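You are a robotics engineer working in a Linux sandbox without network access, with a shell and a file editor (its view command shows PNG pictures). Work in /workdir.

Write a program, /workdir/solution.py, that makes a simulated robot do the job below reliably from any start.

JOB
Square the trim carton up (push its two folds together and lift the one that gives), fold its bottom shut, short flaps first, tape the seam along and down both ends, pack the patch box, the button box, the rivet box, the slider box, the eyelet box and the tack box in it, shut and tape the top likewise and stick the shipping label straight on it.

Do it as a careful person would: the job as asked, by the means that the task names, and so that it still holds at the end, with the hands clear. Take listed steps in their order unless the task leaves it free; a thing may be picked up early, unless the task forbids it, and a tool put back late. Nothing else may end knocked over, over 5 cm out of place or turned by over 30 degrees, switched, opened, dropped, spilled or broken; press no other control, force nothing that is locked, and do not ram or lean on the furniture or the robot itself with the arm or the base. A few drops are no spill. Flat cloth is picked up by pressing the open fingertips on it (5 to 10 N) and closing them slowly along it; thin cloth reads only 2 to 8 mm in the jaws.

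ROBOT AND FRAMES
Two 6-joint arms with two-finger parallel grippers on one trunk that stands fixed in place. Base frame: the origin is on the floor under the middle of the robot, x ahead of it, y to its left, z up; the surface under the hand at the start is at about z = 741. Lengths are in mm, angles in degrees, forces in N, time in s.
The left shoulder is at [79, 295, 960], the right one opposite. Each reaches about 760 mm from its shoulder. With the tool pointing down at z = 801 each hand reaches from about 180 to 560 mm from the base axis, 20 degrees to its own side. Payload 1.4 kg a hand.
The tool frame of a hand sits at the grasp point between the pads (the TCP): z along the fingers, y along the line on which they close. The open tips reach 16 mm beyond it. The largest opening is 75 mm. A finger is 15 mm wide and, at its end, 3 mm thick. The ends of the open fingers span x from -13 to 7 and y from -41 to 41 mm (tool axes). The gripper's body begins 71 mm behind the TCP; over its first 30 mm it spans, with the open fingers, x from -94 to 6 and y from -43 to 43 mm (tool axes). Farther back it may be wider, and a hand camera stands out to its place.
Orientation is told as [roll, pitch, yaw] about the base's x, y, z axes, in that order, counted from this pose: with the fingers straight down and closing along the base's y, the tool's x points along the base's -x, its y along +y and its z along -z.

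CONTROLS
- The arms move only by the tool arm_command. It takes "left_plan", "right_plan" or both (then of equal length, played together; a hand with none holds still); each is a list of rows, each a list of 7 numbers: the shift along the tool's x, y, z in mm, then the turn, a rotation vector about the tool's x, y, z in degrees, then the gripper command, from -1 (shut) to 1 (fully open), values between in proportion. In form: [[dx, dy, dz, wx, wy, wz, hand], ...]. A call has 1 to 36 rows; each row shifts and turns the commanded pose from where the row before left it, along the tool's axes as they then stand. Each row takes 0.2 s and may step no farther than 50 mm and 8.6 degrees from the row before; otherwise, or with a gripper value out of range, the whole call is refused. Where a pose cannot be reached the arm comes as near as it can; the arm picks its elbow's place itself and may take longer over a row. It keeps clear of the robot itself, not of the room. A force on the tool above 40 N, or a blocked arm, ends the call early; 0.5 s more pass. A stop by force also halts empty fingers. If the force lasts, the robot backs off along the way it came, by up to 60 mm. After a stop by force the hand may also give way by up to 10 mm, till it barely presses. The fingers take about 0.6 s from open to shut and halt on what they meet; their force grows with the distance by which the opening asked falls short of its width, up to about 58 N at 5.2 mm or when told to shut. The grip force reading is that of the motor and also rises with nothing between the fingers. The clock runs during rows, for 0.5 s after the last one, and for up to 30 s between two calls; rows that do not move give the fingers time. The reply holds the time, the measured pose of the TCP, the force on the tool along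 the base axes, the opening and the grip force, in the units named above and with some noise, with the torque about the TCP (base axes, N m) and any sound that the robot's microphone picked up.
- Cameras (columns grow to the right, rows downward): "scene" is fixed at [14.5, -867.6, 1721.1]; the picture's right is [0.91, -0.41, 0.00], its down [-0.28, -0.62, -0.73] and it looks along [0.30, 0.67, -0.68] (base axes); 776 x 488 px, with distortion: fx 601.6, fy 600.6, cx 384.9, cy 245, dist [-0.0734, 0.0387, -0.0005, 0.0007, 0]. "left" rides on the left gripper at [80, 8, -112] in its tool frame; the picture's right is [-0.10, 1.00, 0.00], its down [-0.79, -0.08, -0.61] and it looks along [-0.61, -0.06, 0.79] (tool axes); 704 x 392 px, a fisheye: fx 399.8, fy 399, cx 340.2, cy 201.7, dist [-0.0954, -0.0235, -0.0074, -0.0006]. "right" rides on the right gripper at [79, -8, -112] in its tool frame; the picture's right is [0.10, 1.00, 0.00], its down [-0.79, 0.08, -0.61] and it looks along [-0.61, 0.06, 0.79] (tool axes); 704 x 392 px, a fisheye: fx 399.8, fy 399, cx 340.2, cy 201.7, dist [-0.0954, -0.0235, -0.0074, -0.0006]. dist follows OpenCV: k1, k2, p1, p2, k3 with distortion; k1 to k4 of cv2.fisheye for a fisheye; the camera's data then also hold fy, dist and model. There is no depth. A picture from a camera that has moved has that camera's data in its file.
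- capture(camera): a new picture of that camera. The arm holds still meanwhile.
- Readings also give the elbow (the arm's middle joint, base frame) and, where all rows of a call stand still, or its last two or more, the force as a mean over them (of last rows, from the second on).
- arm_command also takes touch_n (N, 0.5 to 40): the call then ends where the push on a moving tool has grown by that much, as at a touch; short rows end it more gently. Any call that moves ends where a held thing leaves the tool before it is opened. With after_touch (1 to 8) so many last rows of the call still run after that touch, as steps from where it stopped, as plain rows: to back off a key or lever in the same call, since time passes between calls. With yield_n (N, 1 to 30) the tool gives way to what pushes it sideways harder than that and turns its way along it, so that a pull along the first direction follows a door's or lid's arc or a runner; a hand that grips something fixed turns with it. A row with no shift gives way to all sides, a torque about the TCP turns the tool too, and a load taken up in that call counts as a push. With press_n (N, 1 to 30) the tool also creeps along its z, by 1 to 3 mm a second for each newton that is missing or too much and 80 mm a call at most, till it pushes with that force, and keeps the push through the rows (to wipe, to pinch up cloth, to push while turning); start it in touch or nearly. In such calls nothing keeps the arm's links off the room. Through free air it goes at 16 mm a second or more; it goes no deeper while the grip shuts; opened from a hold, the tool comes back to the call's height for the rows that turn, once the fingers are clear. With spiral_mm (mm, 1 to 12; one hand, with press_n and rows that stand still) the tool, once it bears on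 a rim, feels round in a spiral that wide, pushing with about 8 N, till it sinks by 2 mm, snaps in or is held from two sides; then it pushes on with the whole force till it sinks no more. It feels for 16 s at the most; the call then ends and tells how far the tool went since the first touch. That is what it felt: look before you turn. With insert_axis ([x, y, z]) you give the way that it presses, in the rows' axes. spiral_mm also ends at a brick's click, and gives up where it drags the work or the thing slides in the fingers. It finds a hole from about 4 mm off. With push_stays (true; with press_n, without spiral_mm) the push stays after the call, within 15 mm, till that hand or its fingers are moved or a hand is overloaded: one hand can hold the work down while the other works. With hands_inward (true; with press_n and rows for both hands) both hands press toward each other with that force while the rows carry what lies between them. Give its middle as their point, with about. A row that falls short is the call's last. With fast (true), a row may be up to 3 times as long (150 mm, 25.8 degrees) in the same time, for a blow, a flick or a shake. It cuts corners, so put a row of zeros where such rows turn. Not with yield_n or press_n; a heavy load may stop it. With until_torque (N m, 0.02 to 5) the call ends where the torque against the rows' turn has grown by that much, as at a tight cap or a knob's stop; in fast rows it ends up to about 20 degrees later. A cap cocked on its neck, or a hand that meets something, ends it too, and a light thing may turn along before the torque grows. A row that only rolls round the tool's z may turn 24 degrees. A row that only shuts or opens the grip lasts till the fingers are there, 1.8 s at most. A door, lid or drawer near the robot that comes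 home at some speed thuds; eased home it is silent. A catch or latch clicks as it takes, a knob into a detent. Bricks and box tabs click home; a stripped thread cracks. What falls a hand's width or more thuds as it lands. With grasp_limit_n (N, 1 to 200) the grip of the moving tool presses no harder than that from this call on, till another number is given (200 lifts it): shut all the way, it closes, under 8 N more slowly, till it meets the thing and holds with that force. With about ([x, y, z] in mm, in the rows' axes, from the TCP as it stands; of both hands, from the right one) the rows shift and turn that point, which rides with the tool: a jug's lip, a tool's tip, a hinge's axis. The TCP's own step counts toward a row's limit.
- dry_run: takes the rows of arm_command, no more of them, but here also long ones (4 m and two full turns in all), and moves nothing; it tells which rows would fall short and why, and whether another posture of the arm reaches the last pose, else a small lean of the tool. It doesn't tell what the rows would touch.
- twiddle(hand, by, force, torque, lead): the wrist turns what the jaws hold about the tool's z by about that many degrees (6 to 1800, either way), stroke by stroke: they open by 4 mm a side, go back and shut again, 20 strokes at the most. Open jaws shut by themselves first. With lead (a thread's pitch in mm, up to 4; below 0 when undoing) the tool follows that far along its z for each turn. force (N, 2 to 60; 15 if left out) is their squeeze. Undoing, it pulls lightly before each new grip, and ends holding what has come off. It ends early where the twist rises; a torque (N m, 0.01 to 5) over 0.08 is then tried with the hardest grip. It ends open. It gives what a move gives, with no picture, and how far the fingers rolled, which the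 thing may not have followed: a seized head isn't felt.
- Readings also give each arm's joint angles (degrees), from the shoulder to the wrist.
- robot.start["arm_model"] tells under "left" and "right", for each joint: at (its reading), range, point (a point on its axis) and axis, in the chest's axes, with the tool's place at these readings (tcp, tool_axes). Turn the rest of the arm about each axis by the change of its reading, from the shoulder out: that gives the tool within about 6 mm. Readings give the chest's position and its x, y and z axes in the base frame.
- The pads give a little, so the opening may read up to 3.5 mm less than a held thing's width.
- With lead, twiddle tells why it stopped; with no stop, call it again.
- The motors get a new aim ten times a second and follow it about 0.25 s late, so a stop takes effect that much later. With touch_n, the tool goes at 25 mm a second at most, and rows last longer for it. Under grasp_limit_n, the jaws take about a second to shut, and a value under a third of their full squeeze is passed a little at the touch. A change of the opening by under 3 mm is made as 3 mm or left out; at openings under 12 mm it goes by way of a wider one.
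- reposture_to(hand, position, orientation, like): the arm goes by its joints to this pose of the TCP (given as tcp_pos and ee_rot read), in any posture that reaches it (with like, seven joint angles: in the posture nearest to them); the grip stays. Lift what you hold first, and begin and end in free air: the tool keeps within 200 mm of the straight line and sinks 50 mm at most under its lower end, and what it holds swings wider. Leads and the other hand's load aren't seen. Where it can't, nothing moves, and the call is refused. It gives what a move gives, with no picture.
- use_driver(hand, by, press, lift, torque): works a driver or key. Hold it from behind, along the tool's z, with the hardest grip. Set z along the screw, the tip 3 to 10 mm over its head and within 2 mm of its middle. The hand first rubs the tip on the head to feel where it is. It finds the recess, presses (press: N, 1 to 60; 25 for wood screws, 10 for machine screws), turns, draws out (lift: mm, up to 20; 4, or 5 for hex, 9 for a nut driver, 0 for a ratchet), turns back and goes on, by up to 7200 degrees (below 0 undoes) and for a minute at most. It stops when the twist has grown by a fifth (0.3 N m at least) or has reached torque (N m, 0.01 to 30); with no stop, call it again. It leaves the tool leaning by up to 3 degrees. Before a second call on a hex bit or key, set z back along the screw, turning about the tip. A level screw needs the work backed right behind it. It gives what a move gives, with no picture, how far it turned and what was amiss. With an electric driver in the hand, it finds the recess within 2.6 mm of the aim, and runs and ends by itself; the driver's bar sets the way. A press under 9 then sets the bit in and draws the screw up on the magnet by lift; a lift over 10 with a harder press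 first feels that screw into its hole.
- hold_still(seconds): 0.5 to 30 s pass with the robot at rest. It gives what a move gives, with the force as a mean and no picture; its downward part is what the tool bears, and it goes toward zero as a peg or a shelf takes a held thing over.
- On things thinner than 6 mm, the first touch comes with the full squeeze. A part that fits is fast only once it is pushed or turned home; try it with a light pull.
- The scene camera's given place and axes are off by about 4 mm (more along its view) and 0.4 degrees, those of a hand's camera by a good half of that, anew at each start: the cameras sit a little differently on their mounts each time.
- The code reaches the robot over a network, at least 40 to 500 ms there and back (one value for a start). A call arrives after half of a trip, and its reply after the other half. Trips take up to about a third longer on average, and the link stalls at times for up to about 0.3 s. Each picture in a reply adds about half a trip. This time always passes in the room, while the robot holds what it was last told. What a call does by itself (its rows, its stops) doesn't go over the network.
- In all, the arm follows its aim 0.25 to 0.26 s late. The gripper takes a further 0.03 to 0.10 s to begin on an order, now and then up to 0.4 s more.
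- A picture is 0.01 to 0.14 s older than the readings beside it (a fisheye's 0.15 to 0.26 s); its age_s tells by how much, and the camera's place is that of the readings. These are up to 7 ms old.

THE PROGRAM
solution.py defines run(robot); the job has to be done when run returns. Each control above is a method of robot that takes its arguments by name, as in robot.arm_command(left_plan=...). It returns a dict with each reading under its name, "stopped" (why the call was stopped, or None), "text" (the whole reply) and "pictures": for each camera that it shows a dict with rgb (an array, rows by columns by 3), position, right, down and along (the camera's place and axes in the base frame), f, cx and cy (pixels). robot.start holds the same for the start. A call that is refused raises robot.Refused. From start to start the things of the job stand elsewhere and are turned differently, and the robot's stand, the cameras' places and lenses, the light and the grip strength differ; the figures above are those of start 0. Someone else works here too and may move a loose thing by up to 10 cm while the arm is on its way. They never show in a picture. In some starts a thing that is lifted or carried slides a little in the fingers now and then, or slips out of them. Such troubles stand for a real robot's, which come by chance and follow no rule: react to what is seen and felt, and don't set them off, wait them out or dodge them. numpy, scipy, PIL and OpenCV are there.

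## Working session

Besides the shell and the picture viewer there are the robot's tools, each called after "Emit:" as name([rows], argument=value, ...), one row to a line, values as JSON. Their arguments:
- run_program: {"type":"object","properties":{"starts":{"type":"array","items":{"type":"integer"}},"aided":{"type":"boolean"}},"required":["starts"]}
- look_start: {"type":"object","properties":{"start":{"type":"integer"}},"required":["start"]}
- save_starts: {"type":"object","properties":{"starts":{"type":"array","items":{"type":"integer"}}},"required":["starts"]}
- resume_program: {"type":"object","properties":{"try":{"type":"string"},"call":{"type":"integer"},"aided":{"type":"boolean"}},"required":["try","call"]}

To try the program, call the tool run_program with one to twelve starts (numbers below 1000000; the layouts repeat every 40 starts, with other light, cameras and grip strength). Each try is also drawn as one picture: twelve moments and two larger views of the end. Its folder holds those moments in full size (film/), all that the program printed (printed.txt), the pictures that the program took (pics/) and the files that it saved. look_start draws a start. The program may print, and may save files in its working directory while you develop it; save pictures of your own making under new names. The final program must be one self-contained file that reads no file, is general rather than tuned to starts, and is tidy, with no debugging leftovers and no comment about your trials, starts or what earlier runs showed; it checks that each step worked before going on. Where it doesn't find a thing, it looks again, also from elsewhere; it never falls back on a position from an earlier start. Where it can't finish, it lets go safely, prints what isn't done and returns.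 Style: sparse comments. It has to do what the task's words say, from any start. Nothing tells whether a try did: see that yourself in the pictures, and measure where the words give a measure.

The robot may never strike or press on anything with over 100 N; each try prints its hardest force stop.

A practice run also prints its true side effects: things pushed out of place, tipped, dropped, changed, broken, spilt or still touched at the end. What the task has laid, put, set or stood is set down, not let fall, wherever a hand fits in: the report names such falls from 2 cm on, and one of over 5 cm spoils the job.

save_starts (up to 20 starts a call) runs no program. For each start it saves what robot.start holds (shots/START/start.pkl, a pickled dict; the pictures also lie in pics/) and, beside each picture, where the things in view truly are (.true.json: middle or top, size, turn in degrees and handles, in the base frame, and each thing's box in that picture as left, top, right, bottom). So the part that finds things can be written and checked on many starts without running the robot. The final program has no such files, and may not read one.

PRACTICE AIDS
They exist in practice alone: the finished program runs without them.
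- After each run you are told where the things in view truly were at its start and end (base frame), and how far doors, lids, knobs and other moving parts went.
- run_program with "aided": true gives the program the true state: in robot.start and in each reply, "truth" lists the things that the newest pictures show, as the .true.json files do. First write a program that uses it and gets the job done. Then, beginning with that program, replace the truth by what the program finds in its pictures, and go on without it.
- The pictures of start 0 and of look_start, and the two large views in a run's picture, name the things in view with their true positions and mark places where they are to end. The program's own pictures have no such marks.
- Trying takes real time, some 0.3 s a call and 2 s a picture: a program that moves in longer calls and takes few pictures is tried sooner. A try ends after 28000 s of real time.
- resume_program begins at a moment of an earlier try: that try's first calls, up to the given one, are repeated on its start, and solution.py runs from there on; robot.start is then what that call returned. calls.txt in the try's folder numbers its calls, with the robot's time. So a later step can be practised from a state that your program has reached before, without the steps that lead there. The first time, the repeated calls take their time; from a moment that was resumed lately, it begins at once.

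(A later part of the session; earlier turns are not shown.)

```bash
cd /workdir && cat devlib.py | head -220; cat mk.py; cat t2.py
```

```text
# ======== dev only
import json, pickle, base64, traceback, time as _time
np.set_printoptions(suppress=True, linewidth=200, precision=1)
_LOG = open("log.txt", "w")
_print = print
def print(*a):
    _print(*a, file=_LOG, flush=True)
def I(v):
    return ",".join("%d" % round(x) for x in np.ravel(v))
def to_rpy(R):
    return Rot.from_matrix(R @ R_DOWN.T).as_euler("xyz", degrees=True)
KNOWN = ("taken","stopped","text","pictures","truth","time_s","chest position","chest axes")
REC = None
def freeze(job):
    a = job.arms
    d = {k: (type(v).__name__, dict(vars(v))) if type(v).__name__ in ("Carton", "Table") else ("", v) for k, v in vars(job).items() if k != "arms"}
    return base64.b64encode(pickle.dumps((d, a.error, a.weight, a.load, a.room, a.slack, a.holds, a.gain))).decode()
def thaw(job, text):
    a = job.arms; fixed = {k: a.room[k] for k in ("fixed", "table")}
    d, a.error, a.weight, a.load, a.room, a.slack, a.holds, a.gain = pickle.loads(base64.b64decode(text)); a.room.update(fixed)
    for k, (cls, v) in d.items():
        if cls: o = object.__new__(globals()[cls]); o.__dict__.update(v); v = o
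        setattr(job, k, v)
class Rec:
    def __init__(self, r):
        global REC; REC = self
        self._r, self.n, self.job = r, RESUME["n"] if RESUME else 0, None
        self.start, self.Refused = r.start, r.Refused
        self.mock = hasattr(type(r), "mock"); self.heard = []
        self.f = open("state.txt", "w"); self.cur = {t["name"]: t for t in r.start.get("truth", [])}; self.truth = dict(self.cur)
        if RESUME: self.start.update({k: v for k, v in RESUME["last"].items() if k not in r.start})
        self.start.setdefault("arm_model", MODEL); self.start.setdefault("chest position", [0, 0, 960])
    def write(self, out={}, stopped=(), step=None):
        a = self.job.arms
        cmd = {s: [a.sent[s][0].tolist(), a.sent[s][1].tolist()] for s in SIDES}
        for s in stopped: cmd[s] = [out[s + "_tcp_pos"], rpy(*out[s + "_ee_rot"]).tolist()]
        last = {k: v for k, v in {**a.last, **out}.items() if k.startswith(SIDES) or k == "time_s"}
        if not self.mock: self.f.write(json.dumps({"n": self.n, "step": step, "cmd": cmd, "grip": a.grip, "last": last, "job": freeze(self.job)}) + "\n"); self.f.flush()
    def __getattr__(self, name):
        def call(**kw):
            out = getattr(self._r, name)(**kw); self.n += 1
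            if name == "capture": self.cur = {t["name"]: t for t in out.get("truth", [])}; self.truth.update(self.cur)
            if out.get("stopped"): print("  STOP #%d" % self.n, out["stopped"][:150])
            for k in out:
                if "out of reach" in k: print("  SHORT #%d" % self.n, k[:5], str(out[k])[:200])
                if k not in KNOWN and not k.startswith("stop") and not k.startswith(SIDES) and not str(out[k]).replace("rip", "").strip(", ") == "": print("  KEY #%d" % self.n, k, str(out[k])[:200])
            self.write(out, [s for s in SIDES if out.get("stopped") and s + "_plan" in kw])
            return out
        return call
def mkjob(robot):
    r = Rec(robot); job = r.job = Job(r); a = job.arms
    if r.mock: robot.a, robot.rec = a, r
    if RESUME:
        a.sent = {s: (np.array(v[0]), np.array(v[1])) for s, v in RESUME["cmd"].items()}; a.grip = RESUME["grip"]
        thaw(job, RESUME["job"])
        a.correct(a.error)
    return job
def play(job, first, last=99):
    for k, (what, step) in enumerate(steps(job)):
        if first <= k <= last:
            t = _time.time()
            try: trouble = carry_out(job, step)
            except Exception as e:
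                if REC.mock: raise
                print("CRASH #%d" % REC.n, repr(e), where(e)); return False
            if trouble:
                print("FAILED #%d %s: %s" % (REC.n, what, trouble)); return False
            REC.write(step=k)
            print("== %d %s: call %d, t=%.0f (real %.0f)" % (k, what, REC.n, job.arms.last["time_s"], _time.time() - t))
    return True
def where(e):
    return ">".join("%s:%d" % (f.name, f.lineno) for f in traceback.extract_tb(e.__traceback__)[1:])
_picture = Arms.picture
def picture(self, camera):
    cam = _picture(self, camera); cam.truth, cam.n = dict(REC.cur), REC.n; return cam
Arms.picture = picture
def dump(kind, views, *args):
    if REC.mock: return
    vs = [{**vars(v), "rgb": cv2.imencode(".png", v.rgb)[1]} for v in views]
    args = [("Carton", vars(x)) if isinstance(x, Carton) else x for x in args]
    pickle.dump((kind, [{k: x for k, x in v.items() if k in ("rgb","p","R","f","c","k","fish","h","w","side","joints","mount","robot","truth","n","gain")} for v in vs], args), open("see_%03d_%s.pkl" % (REC.n, kind), "wb"))
def seen(views):
    return {n: t for v in views for n, t in v.truth.items()}
def against(text, found, T):
    if not found: return " NONE"
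    if isinstance(found, (bool, np.bool_)): return " in the carton"
    if isinstance(found, Carton):
        K = true_carton(T, found) if T else None
        return " " + show(found) + (" e %s %.1f sh %.0f fl %s" % (I(found.centre - K.centre), found.yaw - K.yaw, found.shear - K.shear, I((found.flaps - K.flaps)[:4])) if K else "")
    out = " %s %.0f" % (I(found[0]), heading(found[1][:, 0])) + (" h%d" % (2 * found[2][2]) if len(found) > 2 else "")
    name = "red tape gun" if text.startswith("gun") else "shipping label" if text.startswith("label") else " ".join(text.split()[:2])
    t = T.get(name)
    if t:
        c = V(*t["handles"][0]) + rz(t["yaw"]) @ EX * 65 if "gun" in name else V(*t["centre"])
        out += " e %s %.1f tilt %s" % (I((found[0] - c) @ found[1]), wrap(heading(found[1][:, 0]) - t["yaw"] - 90 * ("label" in name), 180), t.get("tilt"))
    return out
SUPPORT = []
def note(text, job=None, *frame, roller=None, cams=(), clamp=None, keep=None, found=0, check=None, error=None):
    if not text: return
    if text.startswith("   support"): SUPPORT.append(text.split()[-1]); return
    if error:
        if REC.mock: raise error
        text += " %s %s" % (error, where(error))
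    if keep: dump(*keep)
    if not isinstance(found, int) or found is True: text += against(text, found, seen(keep[1]) if keep else REC.truth if "found" in text else REC.cur)
    if check:
        T = seen(check); text += " table %d %d %d" % (job.table.near, job.table.left, job.table.right)
        for n, f in [("carton", job.carton), ("gun", job.gun), ("label", job.label), *job.boxes.items()]: text += "\n     " + n + against(n, f, T)
    elif job and not REC.mock:
        a = job.arms; C = job.carton
        if frame:
            pivot, right = frame
            for s in SIDES: pt = TIP if s == "left" or a.grip[s] < 0 else Squaring.PUSHER; P = a.point(s, pt) - pivot; F = a.force(s, pt); text += " | %s u%d h%d F %d,%d" % (s[0], P @ right, P[2], F @ right, F[2])
        if clamp:
            for s in SIDES: text += " | %s %s F %s" % (s[0], I(a.point(s, TIP)), I(a.force(s, TIP)))
        if roller is not None:
            text += " at %s F %s w %.1f" % (I((a.point("right", roller) - C.top()) @ C.R), I(a.force("right", roller) @ C.R), a.width("right")); G = a.pose("right")[1] @ job.gun_held[1]; text += " lean %.0f" % np.degrees(np.arctan2(-G[:, 0] @ C.seam, -G[2, 0]))
        if SPY:
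            for c in cams: dump("note", [a.picture(c)], text, C, job.gun_held)
            a.picture("scene")
        K = (SPY or text == "packed") and REC.cur and true_carton(REC.cur, C)
        if K:
            text += "  >" + show(K)
            if text.startswith("packed"): text += "".join("\n     %s %s %s" % (n, I((V(*t["centre"]) - K.centre) @ K.R), t["tilt"]) for n, t in REC.cur.items() if n in BOXES and norm((V(*t["centre"]) - K.centre)[:2]) < 120)
    if SUPPORT: text += " sup " + " ".join(SUPPORT); SUPPORT.clear()
    print("#%d" % REC.n, text)
SPY = False
def true_carton(T, like):
    """The true carton, labelled as near as possible to the carton 'like'."""
    names = ("front", "left", "back", "right")
    g = [v["now"] if "back" not in k else 180 - v["now"] for k, v in T.items() if k.endswith("wall") and k.startswith("trim")]
    g = g[0] if g else 90
    d = V(-cos(g), sin(g), 0) * 86.5
    L = {"front": -d, "back": d, "left": V(-121.5, 0, 0), "right": V(121.5, 0, 0)}
    d = V(cos(g), sin(g), 0) * 86.5; L["front"], L["back"] = -d, d
    A, B, W = [], [], []
    for n, t in T.items():
        k = n.split()
        if n == "trim carton": A.append(L["front"]); B.append(t["centre"])
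        elif n.startswith("trim carton") and k[-1] == "wall": A.append(L[k[2]]); B.append(t["centre"])
        elif n.startswith("trim carton") and k[-1] == "flap":
            A.append(L[k[2]] + EZ * (50.5 if k[2] in ("front", "back") else 47) * (1 if k[3] == "top" else -1)); B.append(t["pivot"])
    if len(A) < 3: return None
    A, B = np.array(A, float), np.array(B, float)
    best = None
    for sx in (1, -1):
        A2 = A * V(sx, 1, 1)
        r, e = Rot.align_vectors(B - B.mean(0), A2 - A2.mean(0))
        if best is None or e < best[0] - 1 or (sx == HAND and e < best[0] + 1): best = (e, r.as_matrix(), A2, sx)
    e, R, A2, sx = best
    c = B.mean(0) - R @ A2.mean(0)
    S = max((np.diag(s) for s in ((1, 1, 1), (-1, -1, 1), (1, -1, -1), (-1, 1, -1))), key=lambda S: np.trace(like.R.T @ R @ S))
    g = g if sx == 1 else 180 - g
    out = Carton(c, R @ S, g if S[2, 2] > 0 else 180 - g, like.flaps)
    for i, o in enumerate((-EY, EX, EY, -EX)):
        o = S @ o
        nm = "front" if o[1] < -.5 else "back" if o[1] > .5 else "right" if o[0] * sx > 0 else "left"
        for k, top in ((i, S[2, 2] > 0), (i + 4, S[2, 2] < 0)):
            t = T.get("trim carton %s %s flap" % (nm, "top" if top else "bottom"))
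            if t: out.flaps[k] = t["now"]
    out.err = e
    return out
HAND = 1
def show(C):
    return "C %s yaw %.0f up %s sh %.0f fl %s|%s" % (I(C.centre), C.yaw, I(C.R[2] * 100), C.shear, I(C.flaps[:4]), I(C.flaps[4:]))

def level(C):
    up = np.argmax(np.abs(C.R[2])); axis = np.cross(C.R[:, up] * np.sign(C.R[2, up]), EZ)
    R = from_rotvec(np.degrees(axis)) @ C.R
    return Carton(C.centre, R, C.shear, C.flaps)
LAYOUT = dict(near=[223,178,273,268,223,328,223,223,178,198,223,178,223,268,178,220,220,220,173,220, 273,268,173,268,223,223,178,223,223,218], edge=[512,567,562,467,417,607,462,512,512,562,512,512,462,612,467,417,467,467,562,467, 612,517,612,512,462,612,512,467,512,417], foot=[685,660,730,680,660,770,690,690,630,640,700,585,675,745,615,665,640,680,655,655, 744,744,632,734,690,692,636,698,682,664], leaf={20:(49,-2),21:(76,-1),22:(20,10),23:(-56,-2),24:(-37,0),25:(146,2),26:(56,1),27:(-72,-6),28:(-27,-1),29:(-178,5)},
  label=[(613,-339),(567,-272),(538,-352),(643,-463),(528,-514),(582,-309),(523,-462),(516,-414),(450,-415),(571,-299),(529,-416),(449,-405),(498,-456),(558,-303),(450,-465),(540,-513),(483,-465),(671,-459),(516,-362),(580,-399),(609,-307),(588,-416),(442,-306),(540,-406),(486,-451),(547,-315),(568,-332),(522,-450),(500,-415),(643,-555)])
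MODEL = {'left': {'at': [14.68, 11.43, 0.0, 97.04, 71.39, 90.0, 14.83], 'range': [[-148.0, 173.0], [-88.0, 118.0], [0.0, 0.0], [2.0, 175.0], [-88.0, 88.0], [2.0, 178.0], [-118.0, 118.0]], 'point': [[60.0, 300.0, -40.9], [79.3, 294.9, 0.0], [79.3, 294.9, 0.0], [130.0, 281.6, 258.8], [373.1, 217.9, 238.0], [411.5, 207.9, 164.1], [373.4, 217.9, 128.7]], 'axis': [[0.0, 0.0, -1.0], [0.2535, 0.9673, 0.0], [0.0, 0.0, 0.0], [0.2535, 0.9673, 0.0], [0.2535, 0.9673, 0.0], [0.9673, -0.2535, 0.0024], [-0.0023, 0.0007, 1.0]], 'slides': [False, False, False, False, False, False, False], 'tcp': [329.7, 217.7, -2.4], 'tool_axes': [[-1.0, -0.0025, -0.0023], [-0.0025, 1.0, -0.0007], [0.0023, -0.0007, -1.0]]}, 'right': {'at': [44.82, 18.21, 0.0, 88.3, 73.09, 90.15, 44.75], 'range': [[-148.0, 173.0], [-88.0, 118.0], [0.0, 0.0], [2.0, 175.0], [-88.0, 88.0], [2.0, 178.0], [-118.0, 118.0]], 'point': [[60.0, -300.0, -40.9], [74.2, -285.9, 0.0], [74.2, -285.9, 0.0], [132.7, -227.7, 250.8], [311.4, -50.2, 238.7], [339.8, -22.0, 165.0], [312.0, -49.7, 129.4]], 'axis': [[0.0, 0.0, 1.0], [-0.7049, 0.7093, 0.0], [0.0, 0.0, 0.0], [-0.7049, 0.7093, 0.0], [-0.7049, 0.7093, 0.0], [-0.7093, -0.7049, -0.0071], [0.0069, 0.0031, -1.0]], 'slides': [False, False, False, False, False, False, False], 'tcp': [268.9, -49.3, -1.9], 'tool_axes': [[-1.0, -0.0012, -0.0069], [-0.0012, 1.0, 0.0031], [0.0069, 0.0031, -1.0]]}}
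def inspect(job, top=True):
    a, C = job.arms, job.carton
    for s, way in (("left", 1), ("right", -1)):
        at = C.top() + C.seam * way * 123 - EZ * 40; best = None
        for d, h, side, spin in itertools.product((140, 100, 60), (110, 170), (0, 60, -60, 120), (0, 40, -40, 80, -80, 120, -120)):
            q = a.gaze(s, at + C.seam * way * d + EZ * h + C.across * side, at, spin)
            if q is not None and a.kin[s].margin(q) > 5 and a.clearance({OTHER[s]: a.aim(OTHER[s]), s: q}, [s]) > 15: best = q; break
        if best is not None:
            a.travel(still=2, grip=OPEN, **{s: best}); dump("inspect", [a.picture(s)], C, way); a.travel(**{s: WATCH[0]})
"""mk.py test.py [try call]: builds solution.py and runs it on the mock."""
import sys, json, os, glob, traceback, time
R = None
if len(sys.argv) > 2:
    d = glob.glob("/workdir/runs/%s*" % sys.argv[2])[0]
    key = ("step", int(sys.argv[3][1:])) if sys.argv[3][0] == "s" else ("n", int(sys.argv[3]))
    R = [x for x in map(json.loads, open(d + "/state.txt")) if x.get(key[0]) == key[1]][-1]
    R.pop("truth", None); print("resume", d.split("/")[-1], R["n"]); os.environ.setdefault("S", str(int(d.split("start")[-1]) % 40))
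src = "".join(open(f).read() for f in sorted(glob.glob("/workdir/src/*.py"))) + "\nRESUME = %r\n" % (R,) + open("devlib.py").read() + open(sys.argv[1]).read()
if not os.environ.get("DRY"): open("solution.py", "w").write(src)
if os.environ.get("NOMOCK"): compile(src, "s", "exec"); sys.exit()
os.makedirs("tmp/mock%s" % os.environ.get("S", ""), exist_ok=True); os.chdir("tmp/mock%s" % os.environ.get("S", ""))
open("built.py", "w").write(src)
M = {}
exec(compile(src, os.getcwd() + "/built.py", "exec"), M)
exec(open("/workdir/stubs.py").read(), M)
ZONE = []
_bend = M["Arms"].bend
def bend(self, s, pose, force, point):
    out = _bend(self, s, pose, force, point); q = self.solve(s, *out[:2])
    if q is None or self.kin[s].margin(q) < 1.1: M["print"]("! #%d %s bent to a limit" % (M["REC"].n + 1, s))
    return pose
M["Arms"].bend = bend
import numpy as np, pickle
class Mock:
    mock = True
    class Refused(Exception): pass
    def __init__(s):
        d = pickle.load(open("/workdir/shots/%s/start.pkl" % os.environ.get("S", "7"), "rb"))
        s.start = d; s.t = 0; s.held = {}
        s.kin = {h: M["Kin"](d["arm_model"][h], np.array(d["chest position"])) for h in M["SIDES"]}
        if R: d.update(R["last"])
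        s.P = {h: (np.array(d[h + "_tcp_pos"], float), M["rpy"](*d[h + "_ee_rot"])) for h in M["SIDES"]}
        if R and R["cmd"]: s.P = {h: tuple(map(np.array, v)) for h, v in R["cmd"].items()}
        s.q = {h: s.kin[h].ik(*s.P[h], np.array(d[h + "_joint angles"])[M["Kin"].J])[0] for h in M["SIDES"]}
        s.m = dict(s.q)
        s.w = {h: d[h + "_grip_width"] for h in M["SIDES"]}
        d.update(s.reply())
    def reply(s):
        d = {"stopped": None, "time_s": s.t, "text": "", "heard": "snap" if getattr(s, "snap", 0) else ""}
        for h in M["SIDES"]:
            p, Rm = s.kin[h].chain(s.m[h])[:2]
            d.update({h + "_tcp_pos": p.tolist(), h + "_ee_rot": M["to_rpy"](Rm).tolist(), h + "_force": [0,0,0], h + "_finger_force": 0, h + "_torque": [0,0,0], h + "_grip_width": s.w[h], h + "_joint angles": np.insert(s.q[h], 2, 0).tolist()})
        return d
    def arm_command(s, left_plan=None, right_plan=None, **kw):
        plans = {h: r for h, r in (("left", left_plan), ("right", right_plan)) if r}
        low = {}; a = s.a
        def note(k, v, lim):
            if v < lim: low[k] = min(low.get(k, 99), round(v))
        for i in range(len(left_plan or right_plan)):
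            for h, rows in plans.items():
                r = rows[i]
                assert np.linalg.norm(r[:3]) <= 50 and np.linalg.norm(r[3:6]) <= 8.6, r
                p, Rm = s.P[h]
                s.P[h] = p + Rm @ r[:3], Rm @ M["from_rotvec"](r[3:6]); s.w[h] = max(round(37.5 * (r[6] + 1)), s.held.get(h, 0))
                if r[6] > -1: s.held[h] = 0
                elif "grasp_limit_n" in kw:
                    near = [b for b in s.rec.job.boxes.values() if np.linalg.norm(b[0] - p) < 35]
                    s.held[h] = 2 * near[0][2][np.abs(Rm[:, 1] @ near[0][1]).argmax()] if near else 21.8 if h == "right" else 2.5; s.w[h] = s.held[h]
                s.q[h] = s.kin[h].ik(*s.P[h], s.q[h])[0]
                s.m[h] = np.clip(s.m[h], s.q[h] - M["SLACK"], s.q[h] + M["SLACK"])
                note(h[0] + ":joint", s.kin[h].margin(s.q[h]), 5)
            B = {h: a.spheres(h, a.true(h, s.m[h]) + a.droop(h, s.q[h])) for h in M["SIDES"]}
            def lab(h, k):
                n = len(B[h][0]); nl = len(a.load[h]); nf = n - 15 - nl - 17
                return "finger" if k < nf else "body" if k < nf + 12 else "wrist" if k < nf + 14 else "cam" if k < nf + 17 else "load" if k < n - 15 else "arm"
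            for h in plans:
                P, r = B[h]
                ZONE.extend((s.rec.n, *x[:2], t) for x, t in zip(P[:-2], r) if x[2] - t < 790)
                for g, boxes in a.room.items():
                    for j, (c, Rb, half) in enumerate(boxes):
                        d = np.linalg.norm(np.maximum(np.abs((P[:-2] - c) @ Rb) - half, 0), axis=1) - r[:-2]
                        for k in np.where(d < 8)[0]:
                            if (lab(h, k) not in ("finger", "load") or g != "carton" or d[k] < -9 and lab(h, k) == "load") and (lab(h, k), g) not in (("load", "table"), ("finger", "table")): note("%s:%s-%s%d" % (h[0], lab(h, k), g, j), d[k], 8)
                note(h[0] + ":self", (M["cdist"](P[:-13], P[-6:]) - r[:-13, None] - r[-6:]).min(), 15)
            d = M["cdist"](B["left"][0], B["right"][0]) - B["left"][1][:, None] - B["right"][1]
            i, j = np.unravel_index(d.argmin(), d.shape); note(lab("left", i) + "/" + lab("right", j), d.min(), 18 if lab("left", i) + lab("right", j) != "fingerfinger" else 0)
            for h, dd in zip(M["SIDES"], (d, d.T)): dd[len(dd) - 15 - len(a.load[h]):len(dd) - 15] = 999
            i, j = np.unravel_index(d.argmin(), d.shape); note("guard:" + lab("left", i) + "/" + lab("right", j), d.min(), 56 if lab("left", i) + lab("right", j) != "fingerfinger" else 3)
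        if low: M["print"]("!", "#%d" % (s.rec.n + 1), " ".join("%s=%d" % kv for kv in low.items()))
        s.t += 0.2 * len(left_plan or right_plan) + 0.8
        f = sys._getframe(1); s.snap = False
        while f: s.snap |= f.f_code.co_name == "run_tape" and f.f_locals.get("lean", 99) < 39; f = f.f_back
        return s.reply()
    def hold_still(s, seconds): return s.reply()
    def capture(s, camera): return {"pictures": s.start["pictures"], "truth": [t for c in ("scene", "left", "right") for t in json.load(open("/workdir/shots/%s/pics/000_%s.true.json" % (os.environ.get("S", "7"), c)))["things"]]}
t0 = time.time()
try:
    m = Mock(); M["run"](m); print("mock ok, %.0f s (cpu %.0f)" % (m.t, time.time() - t0))
except Exception:
    print("after call", m.rec.n, "".join(l for l in traceback.format_exc().splitlines(True)[-19:] if "^^" not in l and "~~" not in l).replace(os.getcwd(), ""))
np.save("zone.npy", np.array(ZONE))
print("".join(l for l in open("log.txt") if l.startswith(("!", "==")) or os.environ.get("V")))
def spy(job, s, name, text):
    a = job.arms; a.picture("scene"); t = REC.cur.get(name)
    if not t:
        a.picture(s); t = REC.cur.get(name)
    print("#%d" % REC.n, text, "tip", I(a.point(s, TIP)), "F", np.round(a.force(s, TIP), 1), "w", a.width(s), "q", I(a.q(s)), "box", t and (I(t["centre"]), t["yaw"], t["tilt"]))
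def trial(job, name, s, lean, spin, down, pull, far=30, beyond=0):
    arms = job.arms; job.mind_boxes(name); box = job.boxes[name]
    way = unit(V(60, 300 * SIGN[s], 0) - box[0] * V(1, 1, 0)); how = way, lean, spin
    print("trial", lean, spin, down, pull, beyond)
    arms.travel(grip=OPEN, still=2, **{s: back(box_nudge(box, *how), 70)})
    box = job.see_box(s, name, box)
    start = box_nudge((box[0] - way * beyond, *box[1:]), *how); end = (start[0] + way * far, start[1])
    arms.jaws(s, SHUT)
    spy(job, s, name, "before")
    arms.go(**{s: raised(start, 25)})
    arms.reach(s, raised(start, 5), 2); spy(job, s, name, "over")
    dump("note", [arms.picture(s)], "over")
    arms.go(step=6, **{s: arms.bend(s, start, -EZ * down, TIP)}); spy(job, s, name, "down")
    arms.go(step=6, **{s: arms.bend(s, end, way * pull - EZ * down, TIP)}); spy(job, s, name, "end")
    arms.go(step=12, **{s: raised(arms.pose(s), 35)}); spy(job, s, name, "up")
    t = REC.truth[name]; job.boxes[name] = box_at(box, t["centre"][:2], t["yaw"])
def run(robot):
    job = mkjob(robot)
    for args in ((45, 30, 7, 3, 15), (58, 90, 6, 3, 15), (62, 90, 5, 3, 15, 33), (45, 0, 6, 3, 15)):
        try: trial(job, "slider box", "left", *args)
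        except Failed as e: print("FAILED", e, where(e)); job.let_go()
```

```bash
cd /workdir && cat > t2.py <<'E'
def spy_label(job):
    a = job.arms
    if REC.mock: return
    v = a.picture("right"); t = REC.cur.get("shipping label"); dump("note", [v], "label")
    if not t: a.picture("scene"); t = REC.cur.get("shipping label")
    p, R = a.pose("right"); tip = a.point("right", TIP)
    print("#%d" % REC.n, "tip", I(tip), "pitch %.0f head %.0f" % (np.degrees(np.arcsin(-R[2, 2])), heading(R[:, 2])), "w", a.width("right"), t and (I(t["centre"]), "in hand", I((V(*t["centre"]) - tip) @ R), t["yaw"], t["tilt"], t["foot_top_z"]))
def run(robot):
    job = mkjob(robot); a = job.arms; play_ = a.play
    def play2(paths, **kw):
        play_(paths, **kw); spy_label(job)
    a.play = play2
    play(job, 19, 19)
E
NOMOCK=1 python3 mk.py t2.py 096_start22 687
```

```text
resume 096_start22 687
```

Emit:
resume_program(try="096_start22", call=687, aided=true)

```text
start 22: the program ran to its end; ended at 1391 s after 51 calls; force stops 0; side effects: none; picture: runs/097_start22/film.png
truly, at the start (base frame, mm): trim carton middle [351.0, 40.0, 743.0], turned -108.0 degrees; patch box middle [509.0, 376.0, 758.0], turned -151.0 degrees; trim carton inside top [309.0, 54.0, 829.0], turned -108.0 degrees; button box middle [219.0, 426.0, 757.0], turned -101.0 degrees; rivet box middle [273.0, 282.0, 755.0], turned -153.0 degrees; slider box middle [375.0, 470.0, 755.0], turned 63.0 degrees; eyelet box middle [475.0, 259.0, 754.0], turned -130.0 degrees; tack box middle [391.0, 335.0, 754.0], turned -129.0 degrees; shipping label middle [442.0, -306.0, 815.0], turned -90.0 degrees; trim carton back bottom flap middle [210.0, -93.0, 753.0], turned to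 0.0 degrees (shut 90.0, open 0.0); trim carton front bottom flap middle [262.0, 69.0, 743.0], turned to 0.0 degrees (shut 90.0, open 0.0); trim carton back wall middle [299.0, -122.0, 753.0], turned to 178.0 degrees (shut 90.0, open 0.0); trim carton left bottom flap middle [276.0, 101.0, 750.0], turned to 0.0 degrees (shut 90.0, open 0.0); trim carton left wall middle [362.0, 74.0, 750.0], turned to 2.0 degrees (shut 90.0, open 0.0); trim carton right bottom flap middle [203.0, -128.0, 746.0], turned to -0.0 degrees (shut 90.0, open 0.0); trim carton right wall middle [288.0, -155.0, 746.0], turned to 2.0 degrees (shut 90.0, open 0.0)
truly, at the end (base frame, mm): trim carton middle [505.0, -19.0, 793.0], turned -104.0 degrees; shipping label middle [384.0, 17.0, 847.0], turned -13.0 degrees; trim carton right top flap middle [400.0, -76.0, 836.0], turned to 95.3 degrees (shut 90.0, open 0.0); trim carton back top flap middle [377.0, 7.0, 844.0], turned to 90.3 degrees (shut 90.0, open 0.0); trim carton left top flap middle [441.0, 76.0, 837.0], turned to 93.9 degrees (shut 90.0, open 0.0); trim carton front top flap middle [464.0, -8.0, 844.0], turned to 90.3 degrees (shut 90.0, open 0.0); trim carton right wall middle [390.0, -118.0, 793.0], turned to 87.7 degrees (shut 90.0, open 0.0); trim carton back wall middle [336.0, 18.0, 793.0], turned to 92.3 degrees (shut 90.0, open 0.0); trim carton left wall middle [450.0, 118.0, 793.0], turned to 87.7 degrees (shut 90.0, open 0.0); trim carton right bottom flap middle [400.0, -76.0, 749.0], turned to 93.3 degrees (shut 90.0, open 0.0); label feeder middle [503.0, -306.0, 777.0], turned -90.0 degrees; carton leaflet middle [735.0, 37.0, 873.0], turned -79.0 degrees; red tape gun middle [481.0, -484.0, 769.0], turned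 14.0 degrees
truly, parts that move: trim carton back bottom flap turns from 90 (shut) to 0 (open) degrees: 0 at the start, 0 to 90.5 on the way, 90 at the end; trim carton front bottom flap turns from 90 (shut) to 0 (open) degrees: 0 at the start, -0.9 to 90.5 on the way, 90 at the end; trim carton back wall turns from 90 (shut) to 0 (open) degrees: 178 at the start, 45 to 178 on the way, 92.3 at the end; trim carton left bottom flap turns from 90 (shut) to 0 (open) degrees: 0 at the start, 0 to 170.5 on the way, 95.7 at the end; trim carton left wall turns from 90 (shut) to 0 (open) degrees: 2 at the start, 2 to 135 on the way, 87.7 at the end; trim carton right bottom flap turns from 90 (shut) to 0 (open) degrees: -0 at the start, -0 to 160.5 on the way, 93.3 at the end; trim carton right wall turns from 90 (shut) to 0 (open) degrees: 2 at the start, 2 to 135 on the way, 87.7 at the end; trim carton back top flap turns from 90 (shut) to 0 (open) degrees: 0 at the start, -1.2 to 90.4 on the way, 90.3 at the end
```

```bash
cd /workdir && cat runs/097_start22/log.txt | cut -c1-170; cd tmp; cat > vn.py <<'E'
from lib import *
run=sys.argv[1]; ims=[]
for n in sys.argv[2:]:
    k,vs,a=load(path(run+':'+n,'note')); ims.append(cv2.resize(vs[0].rgb[0:330,120:580],None,fx=1,fy=1))
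save('m.png',ims,3,0.7)
E
ls ../runs/097_start22/ | grep note | cut -c5-7 | tr '\n' ' '
```

```text
#689 tip 296,-142,1048 pitch 65 head 51 w 28.2 ('442,-306,815', 'in hand', '131,-217,196', -90.0, 0, [815.0, 816.0])
#691 tip 392,-315,826 pitch 25 head 30 w 28.2 ('442,-306,815', 'in hand', '-17,10,48', -90.0, 0, [815.0, 816.0])
#692 label 439,-307,817 180 e 3,1,2 -0.5 tilt 0 sup 44,99,45
#694 tip 403,-315,816 pitch 25 head 30 w 28.2 ('442,-306,815', 'in hand', '-12,15,35', -90.0, 0, [815.0, 816.0])
#696 tip 405,-317,817 pitch 25 head 30 w 28.2 ('442,-306,815', 'in hand', '-9,14,35', -90.0, 0, [815.0, 816.0])
#698 tip 431,-317,818 pitch 25 head 29 w 28.2 ('442,-306,815', 'in hand', '4,3,15', -90.0, 0, [815.0, 816.0])
#700 tip 430,-315,816 pitch 25 head 30 w 28.2 ('442,-306,815', 'in hand', '2,6,14', -90.0, 0, [815.0, 816.0])
#702 tip 429,-315,815 pitch 26 head 30 w 16.2 ('442,-306,816', 'in hand', '1,8,14', -90.0, 0, [815.0, 816.0])
#704 tip 429,-315,815 pitch 26 head 30 w 10.2 ('442,-306,818', 'in hand', '1,10,13', -90.0, 0, [815.0, 821.0])
#706 tip 429,-315,815 pitch 26 head 30 w 4.5 ('442,-306,819', 'in hand', '1,11,13', -90.0, 0, [815.0, 823.0])
#708 tip 430,-316,816 pitch 25 head 30 w 0.3 ('442,-305,819', 'in hand', '4,9,13', -86.0, 20, [807.0, 830.0])
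#710 tip 403,-316,866 pitch 25 head 29 w 0.3 ('414,-306,864', 'in hand', '3,5,14', -86.0, 13, [852.0, 876.0])
#712 tip 388,2,899 pitch 35 head 105 w 0.3 ('382,20,892', 'in hand', '2,5,19', -8.0, 23, [873.0, 911.0])
#714 tip 392,6,877 pitch 35 head 104 w 0.3 ('387,22,870', 'in hand', '1,4,18', -8.0, 24, [851.0, 889.0])
#716 tip 390,6,874 pitch 35 head 105 w 0.3 ('384,22,866', 'in hand', '1,4,18', -8.0, 24, [847.0, 885.0])
#718 tip 389,2,855 pitch 35 head 105 w 0.3 ('382,20,857', 'in hand', '2,13,15', -8.0, 16, [846.0, 868.0])
#720 tip 389,2,855 pitch 35 head 105 w 0.3 ('382,20,857', 'in hand', '2,13,15', -8.0, 16, [846.0, 868.0])
#721 label 381,10,846 -106 e 10,2,-10 -7.9 tilt 16 sup 20,96,97
#723 tip 389,2,855 pitch 35 head 105 w 0.3 ('382,20,857', 'in hand', '2,13,15', -8.0, 16, [846.0, 868.0])
#725 tip 389,2,855 pitch 35 head 105 w 0.3 ('382,20,857', 'in hand', '2,13,15', -8.0, 16, [846.0, 868.0])
#727 tip 389,1,855 pitch 35 head 105 w 0.3 ('383,20,857', 'in hand', '1,13,15', -8.0, 16, [846.0, 867.0])
#729 tip 388,0,851 pitch 36 head 105 w 6.3 ('383,19,853', 'in hand', '0,13,15', -13.0, 0, [846.0, 861.0])
#731 tip 380,-28,851 pitch 35 head 105 w 6.3 ('384,17,847', 'in hand', '-15,22,37', -13.0, 0, [845.0, 849.0])
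#733 tip 369,-59,899 pitch 36 head 106 w 6.3 ('384,17,847', 'in hand', '-36,-1,87', -13.0, 0, [846.0, 848.0])
#735 tip 369,-59,899 pitch 36 head 106 w 6.3 ('384,17,847', 'in hand', '-35,-1,87', -13.0, 0, [846.0, 848.0])
#737 tip 369,-59,899 pitch 36 head 106 w 6.3 ('384,17,847', 'in hand', '-35,-1,87', -13.0, 0, [846.0, 848.0])
#738 label 384,18,846 -102 e -1,0,0 1.1 tilt 0 sup 44,100,100
== 19 lay the label on: call 738, t=1390 (real 108)
689 691 694 696 698 700 702 704 706 708 710 712 714 716 718 720 723 725 727 729 731 733 735 737 
```

```bash
cd /workdir/tmp && cat > l1.py <<'E'
from st import *
job=jobat('096_start22',687); a=job.arms
a.grip['right']=opening(28)
for pos,yaw in (((442,-306),180),((420,-290),180),((420,-270),160),((430,-320),200),((449,-405),182),((450,-465),180),((643,-555),219),((690,-560),219),((690,-560),150),((567,-272),179),((480,-250),150)):
    label=(V(*pos,815),rz(yaw)); a.room['feeder']=feeder_blocks(label)[:1]; a.room['gun']=[]
    print(pos,yaw)
    for pitch in (25,32,39,46):
        out=[]
        for side in (-30,-20,-10,0,10,20,30):
            way=[label_grip(label, side, pitch, off, up) for off, up in ((45, 10), (25, 0), (0, 0), (6, 14), (30, 50))]
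            out.append('%4d'%a.ease('right',way))
        q=a.kin['right'].rough(*label_grip(label,0,pitch,45,10))
        print('  ',pitch,*out, q is not None and (I(q), nearest(a,'right',q,top=1)))
E
python3 l1.py; grep -n "def fit_label" -A42 ../src/d_see.py; grep -n "def feeder_blocks" -A6 ../src/*.py
```

```text
(442, -306) 180
   25    0  -11  -19  -13    0    7   15 ('-14,37,177,-99,77,84', [(16, 'fixed0-wrist@224,-347,902')])
   32   -1   -2   -3   -1    3   10   18 ('-13,17,175,-69,79,83', [(36, 'fixed0-wrist@235,-347,921')])
   39   -2    2    1    3    7   14   22 ('-12,4,170,-44,81,82', [(49, 'fixed0-arm12@88,-312,961')])
   46   -3    8    7    9   13   19   25 ('-11,-1,164,-26,82,82', [(49, 'fixed0-arm12@88,-312,961')])
(420, -290) 180
   25   -6 -200 -200 -200  -11    1    9 ('-10,48,-178,-115,81,86', [(-1, 'fixed0-wrist@202,-331,902')])
   32   -8   -6 -200 -201   -2    3   12 ('-9,17,-180,-75,82,85', [(20, 'fixed0-wrist@213,-331,921')])
   39   -9   -1   -3   -1    2    8   15 ('-8,-1,175,-45,84,85', [(42, 'fixed0-wrist@225,-331,939')])
   46   -9    4    3    4    8   13   20 ('-8,-7,169,-25,85,85', [(49, 'fixed0-arm12@88,-311,961')])
(420, -270) 160
   25  -65  -43  -16   -4 -200 -201 -201 ('30,29,178,-81,134,117', [(-1, 'fixed0-wrist@201,-234,902')])
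   32  -62  -41  -18   -1   -6 -201   -4 ('27,10,175,-53,128,119', [(19, 'fixed0-wrist@211,-237,921')])
   39  -59  -39  -19   -1   -1   -1    0 ('24,-1,171,-31,122,121', [(39, 'carton2-cam@300,-130,911')])
   46  -54  -36  -18   -2    4    4    6 ('20,-6,165,-15,117,121', [(49, 'fixed0-arm12@87,-301,961')])
(430, -320) 200
   25 -201  -11    1    9   19   25   23 ('-36,25,164,-58,41,57', [(25, 'fixed0-cam@232,-296,883')])
   32   -5   -1    4   12   22   30   30 ('-34,15,161,-39,47,54', [(36, 'fixed0-cam@239,-293,898')])
   39    0    3    9   16   25   28   27 ('-31,9,157,-23,53,52', [(49, 'fixed0-arm12@86,-319,961')])
   46    6    9   14   21   26   25   25 ('-29,6,152,-11,59,51', [(49, 'fixed0-arm12@86,-318,961')])
(449, -405) 182
   25   -9   -7    1   10   18   28   25 ('-42,28,163,-68,51,68', [(28, 'fixed0-wrist@232,-453,902')])
   32    0    2    6   13   21   30   30 ('-40,18,160,-48,56,65', [(45, 'fixed0-wrist@243,-453,921')])
   39    5    7   11   17   25   28   27 ('-38,11,156,-31,60,62', [(49, 'fixed0-arm12@84,-320,961')])
   46   11   13   17   22   26   25   25 ('-36,8,151,-16,65,61', [(49, 'fixed0-arm12@85,-320,961')])
(450, -465) 180
   25   -2    3   12   19   28   28   24 ('-51,28,154,-56,46,63', [(43, 'fixed0-arm2@193,-460,946')])
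   32    6    9   15   22   31   30   30 ('-49,21,151,-38,50,59', [(49, 'fixed0-arm12@82,-323,961')])
   39   11   14   19   26   29   28   27 ('-47,17,147,-23,56,56', [(49, 'fixed0-arm12@82,-323,961')])
   46   17   20   25   27   26   25   25 ('-45,14,142,-11,61,55', [(49, 'fixed0-arm12@83,-322,961')])
(643, -555) 219
   25   33   34   12  -99  -99  -99  -99 False
   32   31   31  -99  -99  -99  -99  -99 False
   39   28   25  -99  -99  -99  -99  -99 False
   46   25    7  -99  -99  -99  -99  -99 False
(690, -560) 219
   25   33   16  -99  -99  -99  -99  -99 False
   32   31  -99  -99  -99  -99  -99  -99 False
   39   20  -99  -99  -99  -99  -99  -99 False
   46  -99  -99  -99  -99  -99  -99  -99 False
(690, -560) 150
   25    3   12   20   26   32   33   32 ('-23,50,105,-40,96,93', [(49, 'fixed0-arm12@87,-316,961')])
   32    0    9   18   25   32   31   30 ('-23,48,100,-26,96,93', [(49, 'fixed0-arm12@87,-316,961')])
   39   -4    6   16   25   29   28   27 ('-24,47,94,-12,95,94', [(49, 'fixed0-arm12@87,-316,961')])
   46   -6    4   15   24   26   25   19 ('-24,48,86,2,94,94', [(49, 'fixed0-arm12@87,-316,961')])
(567, -272) 179
   25  -14  -14    9   16   19   26   32 ('0,33,150,-68,91,90', [(36, 'carton6-cam@390,-179,883')])
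   32   -1   10   19   26   29   30   30 ('0,26,147,-51,91,90', [(45, 'carton3-cam@398,-179,898')])
   39   -4    7   18   28   29   28   27 ('0,22,142,-35,91,91', [(49, 'fixed0-arm12@89,-308,961')])
   46   -6    6   17   26   26   25   25 ('0,20,136,-20,91,91', [(49, 'fixed0-arm12@89,-308,961')])
(480, -250) 150
   25  -58  -60  -32  -15  -15    0    0 ('33,25,155,-44,144,130', [(2, 'carton6-cam@371,-83,883')])
   32  -63  -56  -34  -14    0    9    7 ('31,18,153,-28,138,134', [(17, 'carton6-cam@378,-87,898')])
   39  -66  -53  -34  -16   -1   11   12 ('29,13,149,-15,132,136', [(30, 'carton6-cam@386,-91,911')])
   46  -65  -50  -33  -17   -2   10   18 ('26,11,145,-4,125,137', [(43, 'carton4-cam@396,-97,924')])
417:def fit_label(view, guess, feeder=False):
418-    shapes, turns = [label_shape(*guess, feeder)], np.arange(-9, 10, 3)
419-    shape = close_up(shapes, view, 15, turns) if feeder else locate(shapes, [view], square(20, 2.5), turns, 4, (2.1, 1, 0.5))
420-    return (shape.centre, shape.R) if sure(shape, [view], 0.12, 0.55) else None
421-
422-
423-def label_about(views, spot):
424-    shapes = [label_shape(V(*spot[:2], FEEDER_TOP) + rz(yaw) @ EX * 58, rz(yaw), True, 10) for yaw in range(120, 241, 8)]
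425-    shape = locate(shapes, views, square(45, 5), (0,), 4)
426-    return label_shape(shape.centre, shape.R, True)
427-
428-
429-def find_label(views, table):
430-    shape = search(views, blobs(views, "grey", FEEDER_TOP - 35, 120, table), label_about)
431-    return shape and (shape.centre, shape.R)
432-
433-
434-def find_leaflet(views):
435-    """A block that covers the leaflet, which leans back at the rear of the table."""
436-    foot, slope, half = V(0, 0, TABLE), turn(EY, -56.5), V(155, 211, 0)
437-    sheet, shape = block(foot + slope[:, 0] * half[0], half, slope), Shape(foot, np.eye(3), 30)
438-    shape.outline(sheet)
439-    shape.outline(block(sheet[0], half - 12, slope), 0.5, "white")
440-    shape.fill(sheet, "wood", -0.2, 2)
441-    shifts = np.array([(x, y, 0) for x in range(540, 830, 9) for y in range(-260, 260, 12)], float)
442-    shape = locate([shape], views[::2], shifts, np.arange(-20, 21, 5), 4, (5, 2.5, 1.5))
443-    note("leaflet %s %.0f" % (I(shape.centre), heading(shape.R[:, 0])))
444-    return block(shape.centre + shape.R @ slope @ V(half[0], 0, -70), half + V(10, 4, 73), shape.R @ slope) if sure(shape, views, 0.1, 0.4) else None
445-
446-
447-class Table:
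448-    """Where the wooden table ends; its edges run along the robot's axes."""
449-
450-    def __init__(self, views):
451-        spots = level_grid(TABLE)
452-        x, y = spots[:, 0, 0], spots[0, :, 1]
453-        wood = painted(views, "wood", spots) - painted(views, "white", spots) - 0.15
454-        along, across = np.cumsum(wood[(x > 330) & (x < 760)].mean(0)), np.cumsum(wood[:, (y > -560) & (y < 420)].mean(1))
455-        self.near, self.left, self.right = x[across[x < 400].argmin()] + 3, y[y > 300][along[y > 300].argmax()] + 2, y[along[y < -400].argmin()] + 3
456-
457-    def under(self, points, beyond=0):
458-        return (points[..., 0] > self.near - beyond) & (points[..., 1] < self.left + beyond) & (points[..., 1] > self.right - beyond)
459-
../src/b_shapes.py:94:def feeder_blocks(label):
../src/b_shapes.py-95-    """The feeder, and some room around the label; its R has the first column along its short side, pointing off the feeder."""
../src/b_shapes.py-96-    centre, R = label
../src/b_shapes.py-97-    return [block(V(*centre[:2], TABLE + 36) - R[:, 0] * 61, (55, 57, 37), R), block(V(*centre[:2], FEEDER_TOP - 4), (28, 44, 10), R)]
../src/b_shapes.py-98-
../src/b_shapes.py-99-
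../src/b_shapes.py-100-def footprint(blocks):
```

```bash
cd /workdir/tmp && cat > e1.py <<'E'
from ed import *
between('src/e_grips.py','def label_grip','def nip','''def label_grip(label, side, pitch, off=0, up=0):
    """One finger over the label's free edge and one under it; its long side lies in the plane of the pads."""
    centre, R = label
    H = R @ turn(EY, -pitch) @ rz(side) @ axes(-EX, -EY)
    return centre + R @ V(9 + off, 0.3 * side, up) - H @ TIP, H


''')
between('src/i_label.py','        def way(side):','    def label_spot','''        def way(how):
            return [label_grip(self.label, *how, off, up) for off, up in ((45, 10), (25, 0), (0, 0), (6, 14), (30, 50))]

        arms.room["feeder"] = feeder_blocks(self.label)[:1]
        arms.jaws("right", opening(28))
        slants = itertools.product((0, 10, -10, 20, -20, 30, -30), (25, 32, 39, 46))
        how = arms.easiest("right", [(how, way(how)) for how in slants], 8)[1]
        if how is None:
            raise Failed("the label is out of reach")
        arms.travel(right=way(how)[0], still=2)
        view = arms.picture("right")
        label = fit_label(view, self.label, feeder=True)
        note("label %s" % (how,), keep=("label", [view], self.label), found=label)
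        if label is None:
            arms.room["feeder"] = feeder_blocks(self.label)
            self.label = self.look_for("label", partial(find_label, table=self.table), "right")
            raise Failed("the label is not where it was")
        self.label = label
        arms.reach("right", way(how)[1], 3)
        arms.reach("right", way(how)[2], 2)
        for grip in (opening(16), opening(10), opening(4)):
            arms.jaws("right", grip)
        arms.jaws("right", SHUT, grasp_limit_n=200)
        arms.go(right=way(how)[3:], step=6)
        return how[0]

''')
E
python3 - <<'E'
from lib import *
L=(V(500,-300,815),rz(170)); print(label_grip(L,0,25,3,4))
E
python3 e1.py; python3 - <<'E'
from lib import *
L=(V(500,-300,815),rz(170)); print(label_grip(L,0,25,3,4))
E
python3 l1.py | cut -c1-42 | paste - - - - - ; cd ..; NOMOCK=1 python3 mk.py t2.py 096_start22 687
```

```text
(array([ 474.4, -292.4,  825.8]), array([[ 0.2,  0.4,  0.9],
       [ 1. , -0.1, -0.2],
       [-0. ,  0.9, -0.4]]))
(array([ 474.4, -292.4,  825.8]), array([[ 0.2,  0.4,  0.9],
       [ 1. , -0.1, -0.2],
       [ 0. ,  0.9, -0.4]]))
(442, -306) 180	   25    0  -10  -18  -13   -1    8   16 (	   32    3   -1   -3   -1    3   10   19 (	   39    5    3    1    3    8   14   21 (	   46    9    9    8    9   13   20   17 (
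(420, -290) 180	   25  -18 -200 -201 -200  -13    1   10 (	   32  -15   -4 -200 -201   -2    4   13 (	   39  -11    0   -2   -1    2    8   17 (	   46   -5    7    4    4    7   13   17 (
(420, -270) 160	   25  -68  -48  -24   -4 -201 -200  -39 (	   32  -59  -36  -15   -1 -201 -200  -13 (	   39  -51  -32  -15   -1   -3   -5   -3 (	   46  -45  -29  -14   -2    2    0    0 (
(430, -320) 200	   25 -201  -16    1    9   20   23   20 (	   32 -201   -3    3   12   23   27   24 (	   39   -2    1    7   16   26   24   21 (	   46    2    6   12   21   23   20   17 (
(449, -405) 182	   25  -16  -10    1   10   18   27   21 (	   32    0    1    6   13   22   27   24 (	   39    4    6   10   17   26   24   21 (	   46    9   11   16   22   23   20   17 (
(450, -465) 180	   25   -9    0   11   19   29   25   20 (	   32    4    8   14   22   30   27   24 (	   39    8   12   18   26   27   24   21 (	   46   13   17   23   27   23   20   17 (
(643, -555) 219	   25   30   32   17  -99  -99  -99  -99 F	   32   27   29    4  -99  -99  -99  -99 F	   39   23   25  -99  -99  -99  -99  -99 F	   46   20   22  -99  -99  -99  -99  -99 F
(690, -560) 219	   25   30   23  -99  -99  -99  -99  -99 F	   32   27   16  -99  -99  -99  -99  -99 F	   39   23    4  -99  -99  -99  -99  -99 F	   46   20  -99  -99  -99  -99  -99  -99 F
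(690, -560) 150	   25   17   21   24   26   28   29   28 (	   32   14   19   23   25   27   27   24 (	   39   13   18   22   25   27   24   21 (	   46   11   17   21   24   23   20   17 (
(567, -272) 179	   25  -68  -48   -4   16   18   22   28 (	   32  -52  -26   12   26   29   27   24 (	   39  -38   -7   24   28   27   24   21 (	   46  -23   10   23   26   23   20   17 (
(480, -250) 150	   25  -68  -56  -30  -15   -3   -4  -16 (	   32  -62  -51  -31  -14   -3    4    1 (	   39  -64  -46  -30  -16   -6    1    7 (	   46  -56  -42  -29  -17   -7    0    5 (
resume 096_start22 687
```

Emit:
resume_program(try="096_start22", call=687, aided=true)

```text
start 22: the program ran to its end; ended at 1392 s after 51 calls; force stops 0; side effects: none; picture: runs/098_start22/film.png
truly, at the start (base frame, mm): trim carton middle [351.0, 40.0, 743.0], turned -108.0 degrees; patch box middle [509.0, 376.0, 758.0], turned -151.0 degrees; trim carton inside top [309.0, 54.0, 829.0], turned -108.0 degrees; button box middle [219.0, 426.0, 757.0], turned -101.0 degrees; rivet box middle [273.0, 282.0, 755.0], turned -153.0 degrees; slider box middle [375.0, 470.0, 755.0], turned 63.0 degrees; eyelet box middle [475.0, 259.0, 754.0], turned -130.0 degrees; tack box middle [391.0, 335.0, 754.0], turned -129.0 degrees; shipping label middle [442.0, -306.0, 815.0], turned -90.0 degrees; trim carton back bottom flap middle [210.0, -93.0, 753.0], turned to 0.0 degrees (shut 90.0, open 0.0); trim carton front bottom flap middle [262.0, 69.0, 743.0], turned to 0.0 degrees (shut 90.0, open 0.0); trim carton back wall middle [299.0, -122.0, 753.0], turned to 178.0 degrees (shut 90.0, open 0.0); trim carton left bottom flap middle [276.0, 101.0, 750.0], turned to 0.0 degrees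 (shut 90.0, open 0.0); trim carton left wall middle [362.0, 74.0, 750.0], turned to 2.0 degrees (shut 90.0, open 0.0); trim carton right bottom flap middle [203.0, -128.0, 746.0], turned to -0.0 degrees (shut 90.0, open 0.0); trim carton right wall middle [288.0, -155.0, 746.0], turned to 2.0 degrees (shut 90.0, open 0.0)
truly, at the end (base frame, mm): trim carton middle [505.0, -19.0, 793.0], turned -104.0 degrees; shipping label middle [375.0, 12.0, 846.0], turned -15.0 degrees; trim carton right top flap middle [399.0, -77.0, 836.0], turned to 95.3 degrees (shut 90.0, open 0.0); trim carton back top flap middle [377.0, 7.0, 844.0], turned to 90.3 degrees (shut 90.0, open 0.0); trim carton left top flap middle [441.0, 75.0, 837.0], turned to 93.9 degrees (shut 90.0, open 0.0); trim carton front top flap middle [463.0, -8.0, 844.0], turned to 90.3 degrees (shut 90.0, open 0.0); trim carton right wall middle [390.0, -119.0, 793.0], turned to 87.7 degrees (shut 90.0, open 0.0); trim carton back wall middle [335.0, 18.0, 793.0], turned to 92.3 degrees (shut 90.0, open 0.0); trim carton left wall middle [450.0, 118.0, 793.0], turned to 87.7 degrees (shut 90.0, open 0.0); trim carton right bottom flap middle [399.0, -76.0, 749.0], turned to 93.3 degrees (shut 90.0, open 0.0); label feeder middle [503.0, -306.0, 777.0], turned -90.0 degrees; carton leaflet middle [735.0, 37.0, 873.0], turned -79.0 degrees
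truly, parts that move: trim carton back bottom flap turns from 90 (shut) to 0 (open) degrees: 0 at the start, 0 to 0 on the way, 0 at the end; trim carton front bottom flap turns from 90 (shut) to 0 (open) degrees: 0 at the start, 0 to 0 on the way, 0 at the end; trim carton back wall turns from 90 (shut) to 0 (open) degrees: 178 at the start, 92.3 to 178 on the way, 92.3 at the end; trim carton left bottom flap turns from 90 (shut) to 0 (open) degrees: 0 at the start, 0 to 95.7 on the way, 95.7 at the end; trim carton left wall turns from 90 (shut) to 0 (open) degrees: 2 at the start, 2 to 87.7 on the way, 87.7 at the end; trim carton right bottom flap turns from 90 (shut) to 0 (open) degrees: -0 at the start, -0 to 93.3 on the way, 93.3 at the end; trim carton right wall turns from 90 (shut) to 0 (open) degrees: 2 at the start, 2 to 87.7 on the way, 87.7 at the end; trim carton right top flap turns from 90 (shut) to 0 (open) degrees: 95.3 at the start, 95.3 to 95.3 on the way, 95.3 at the end
```

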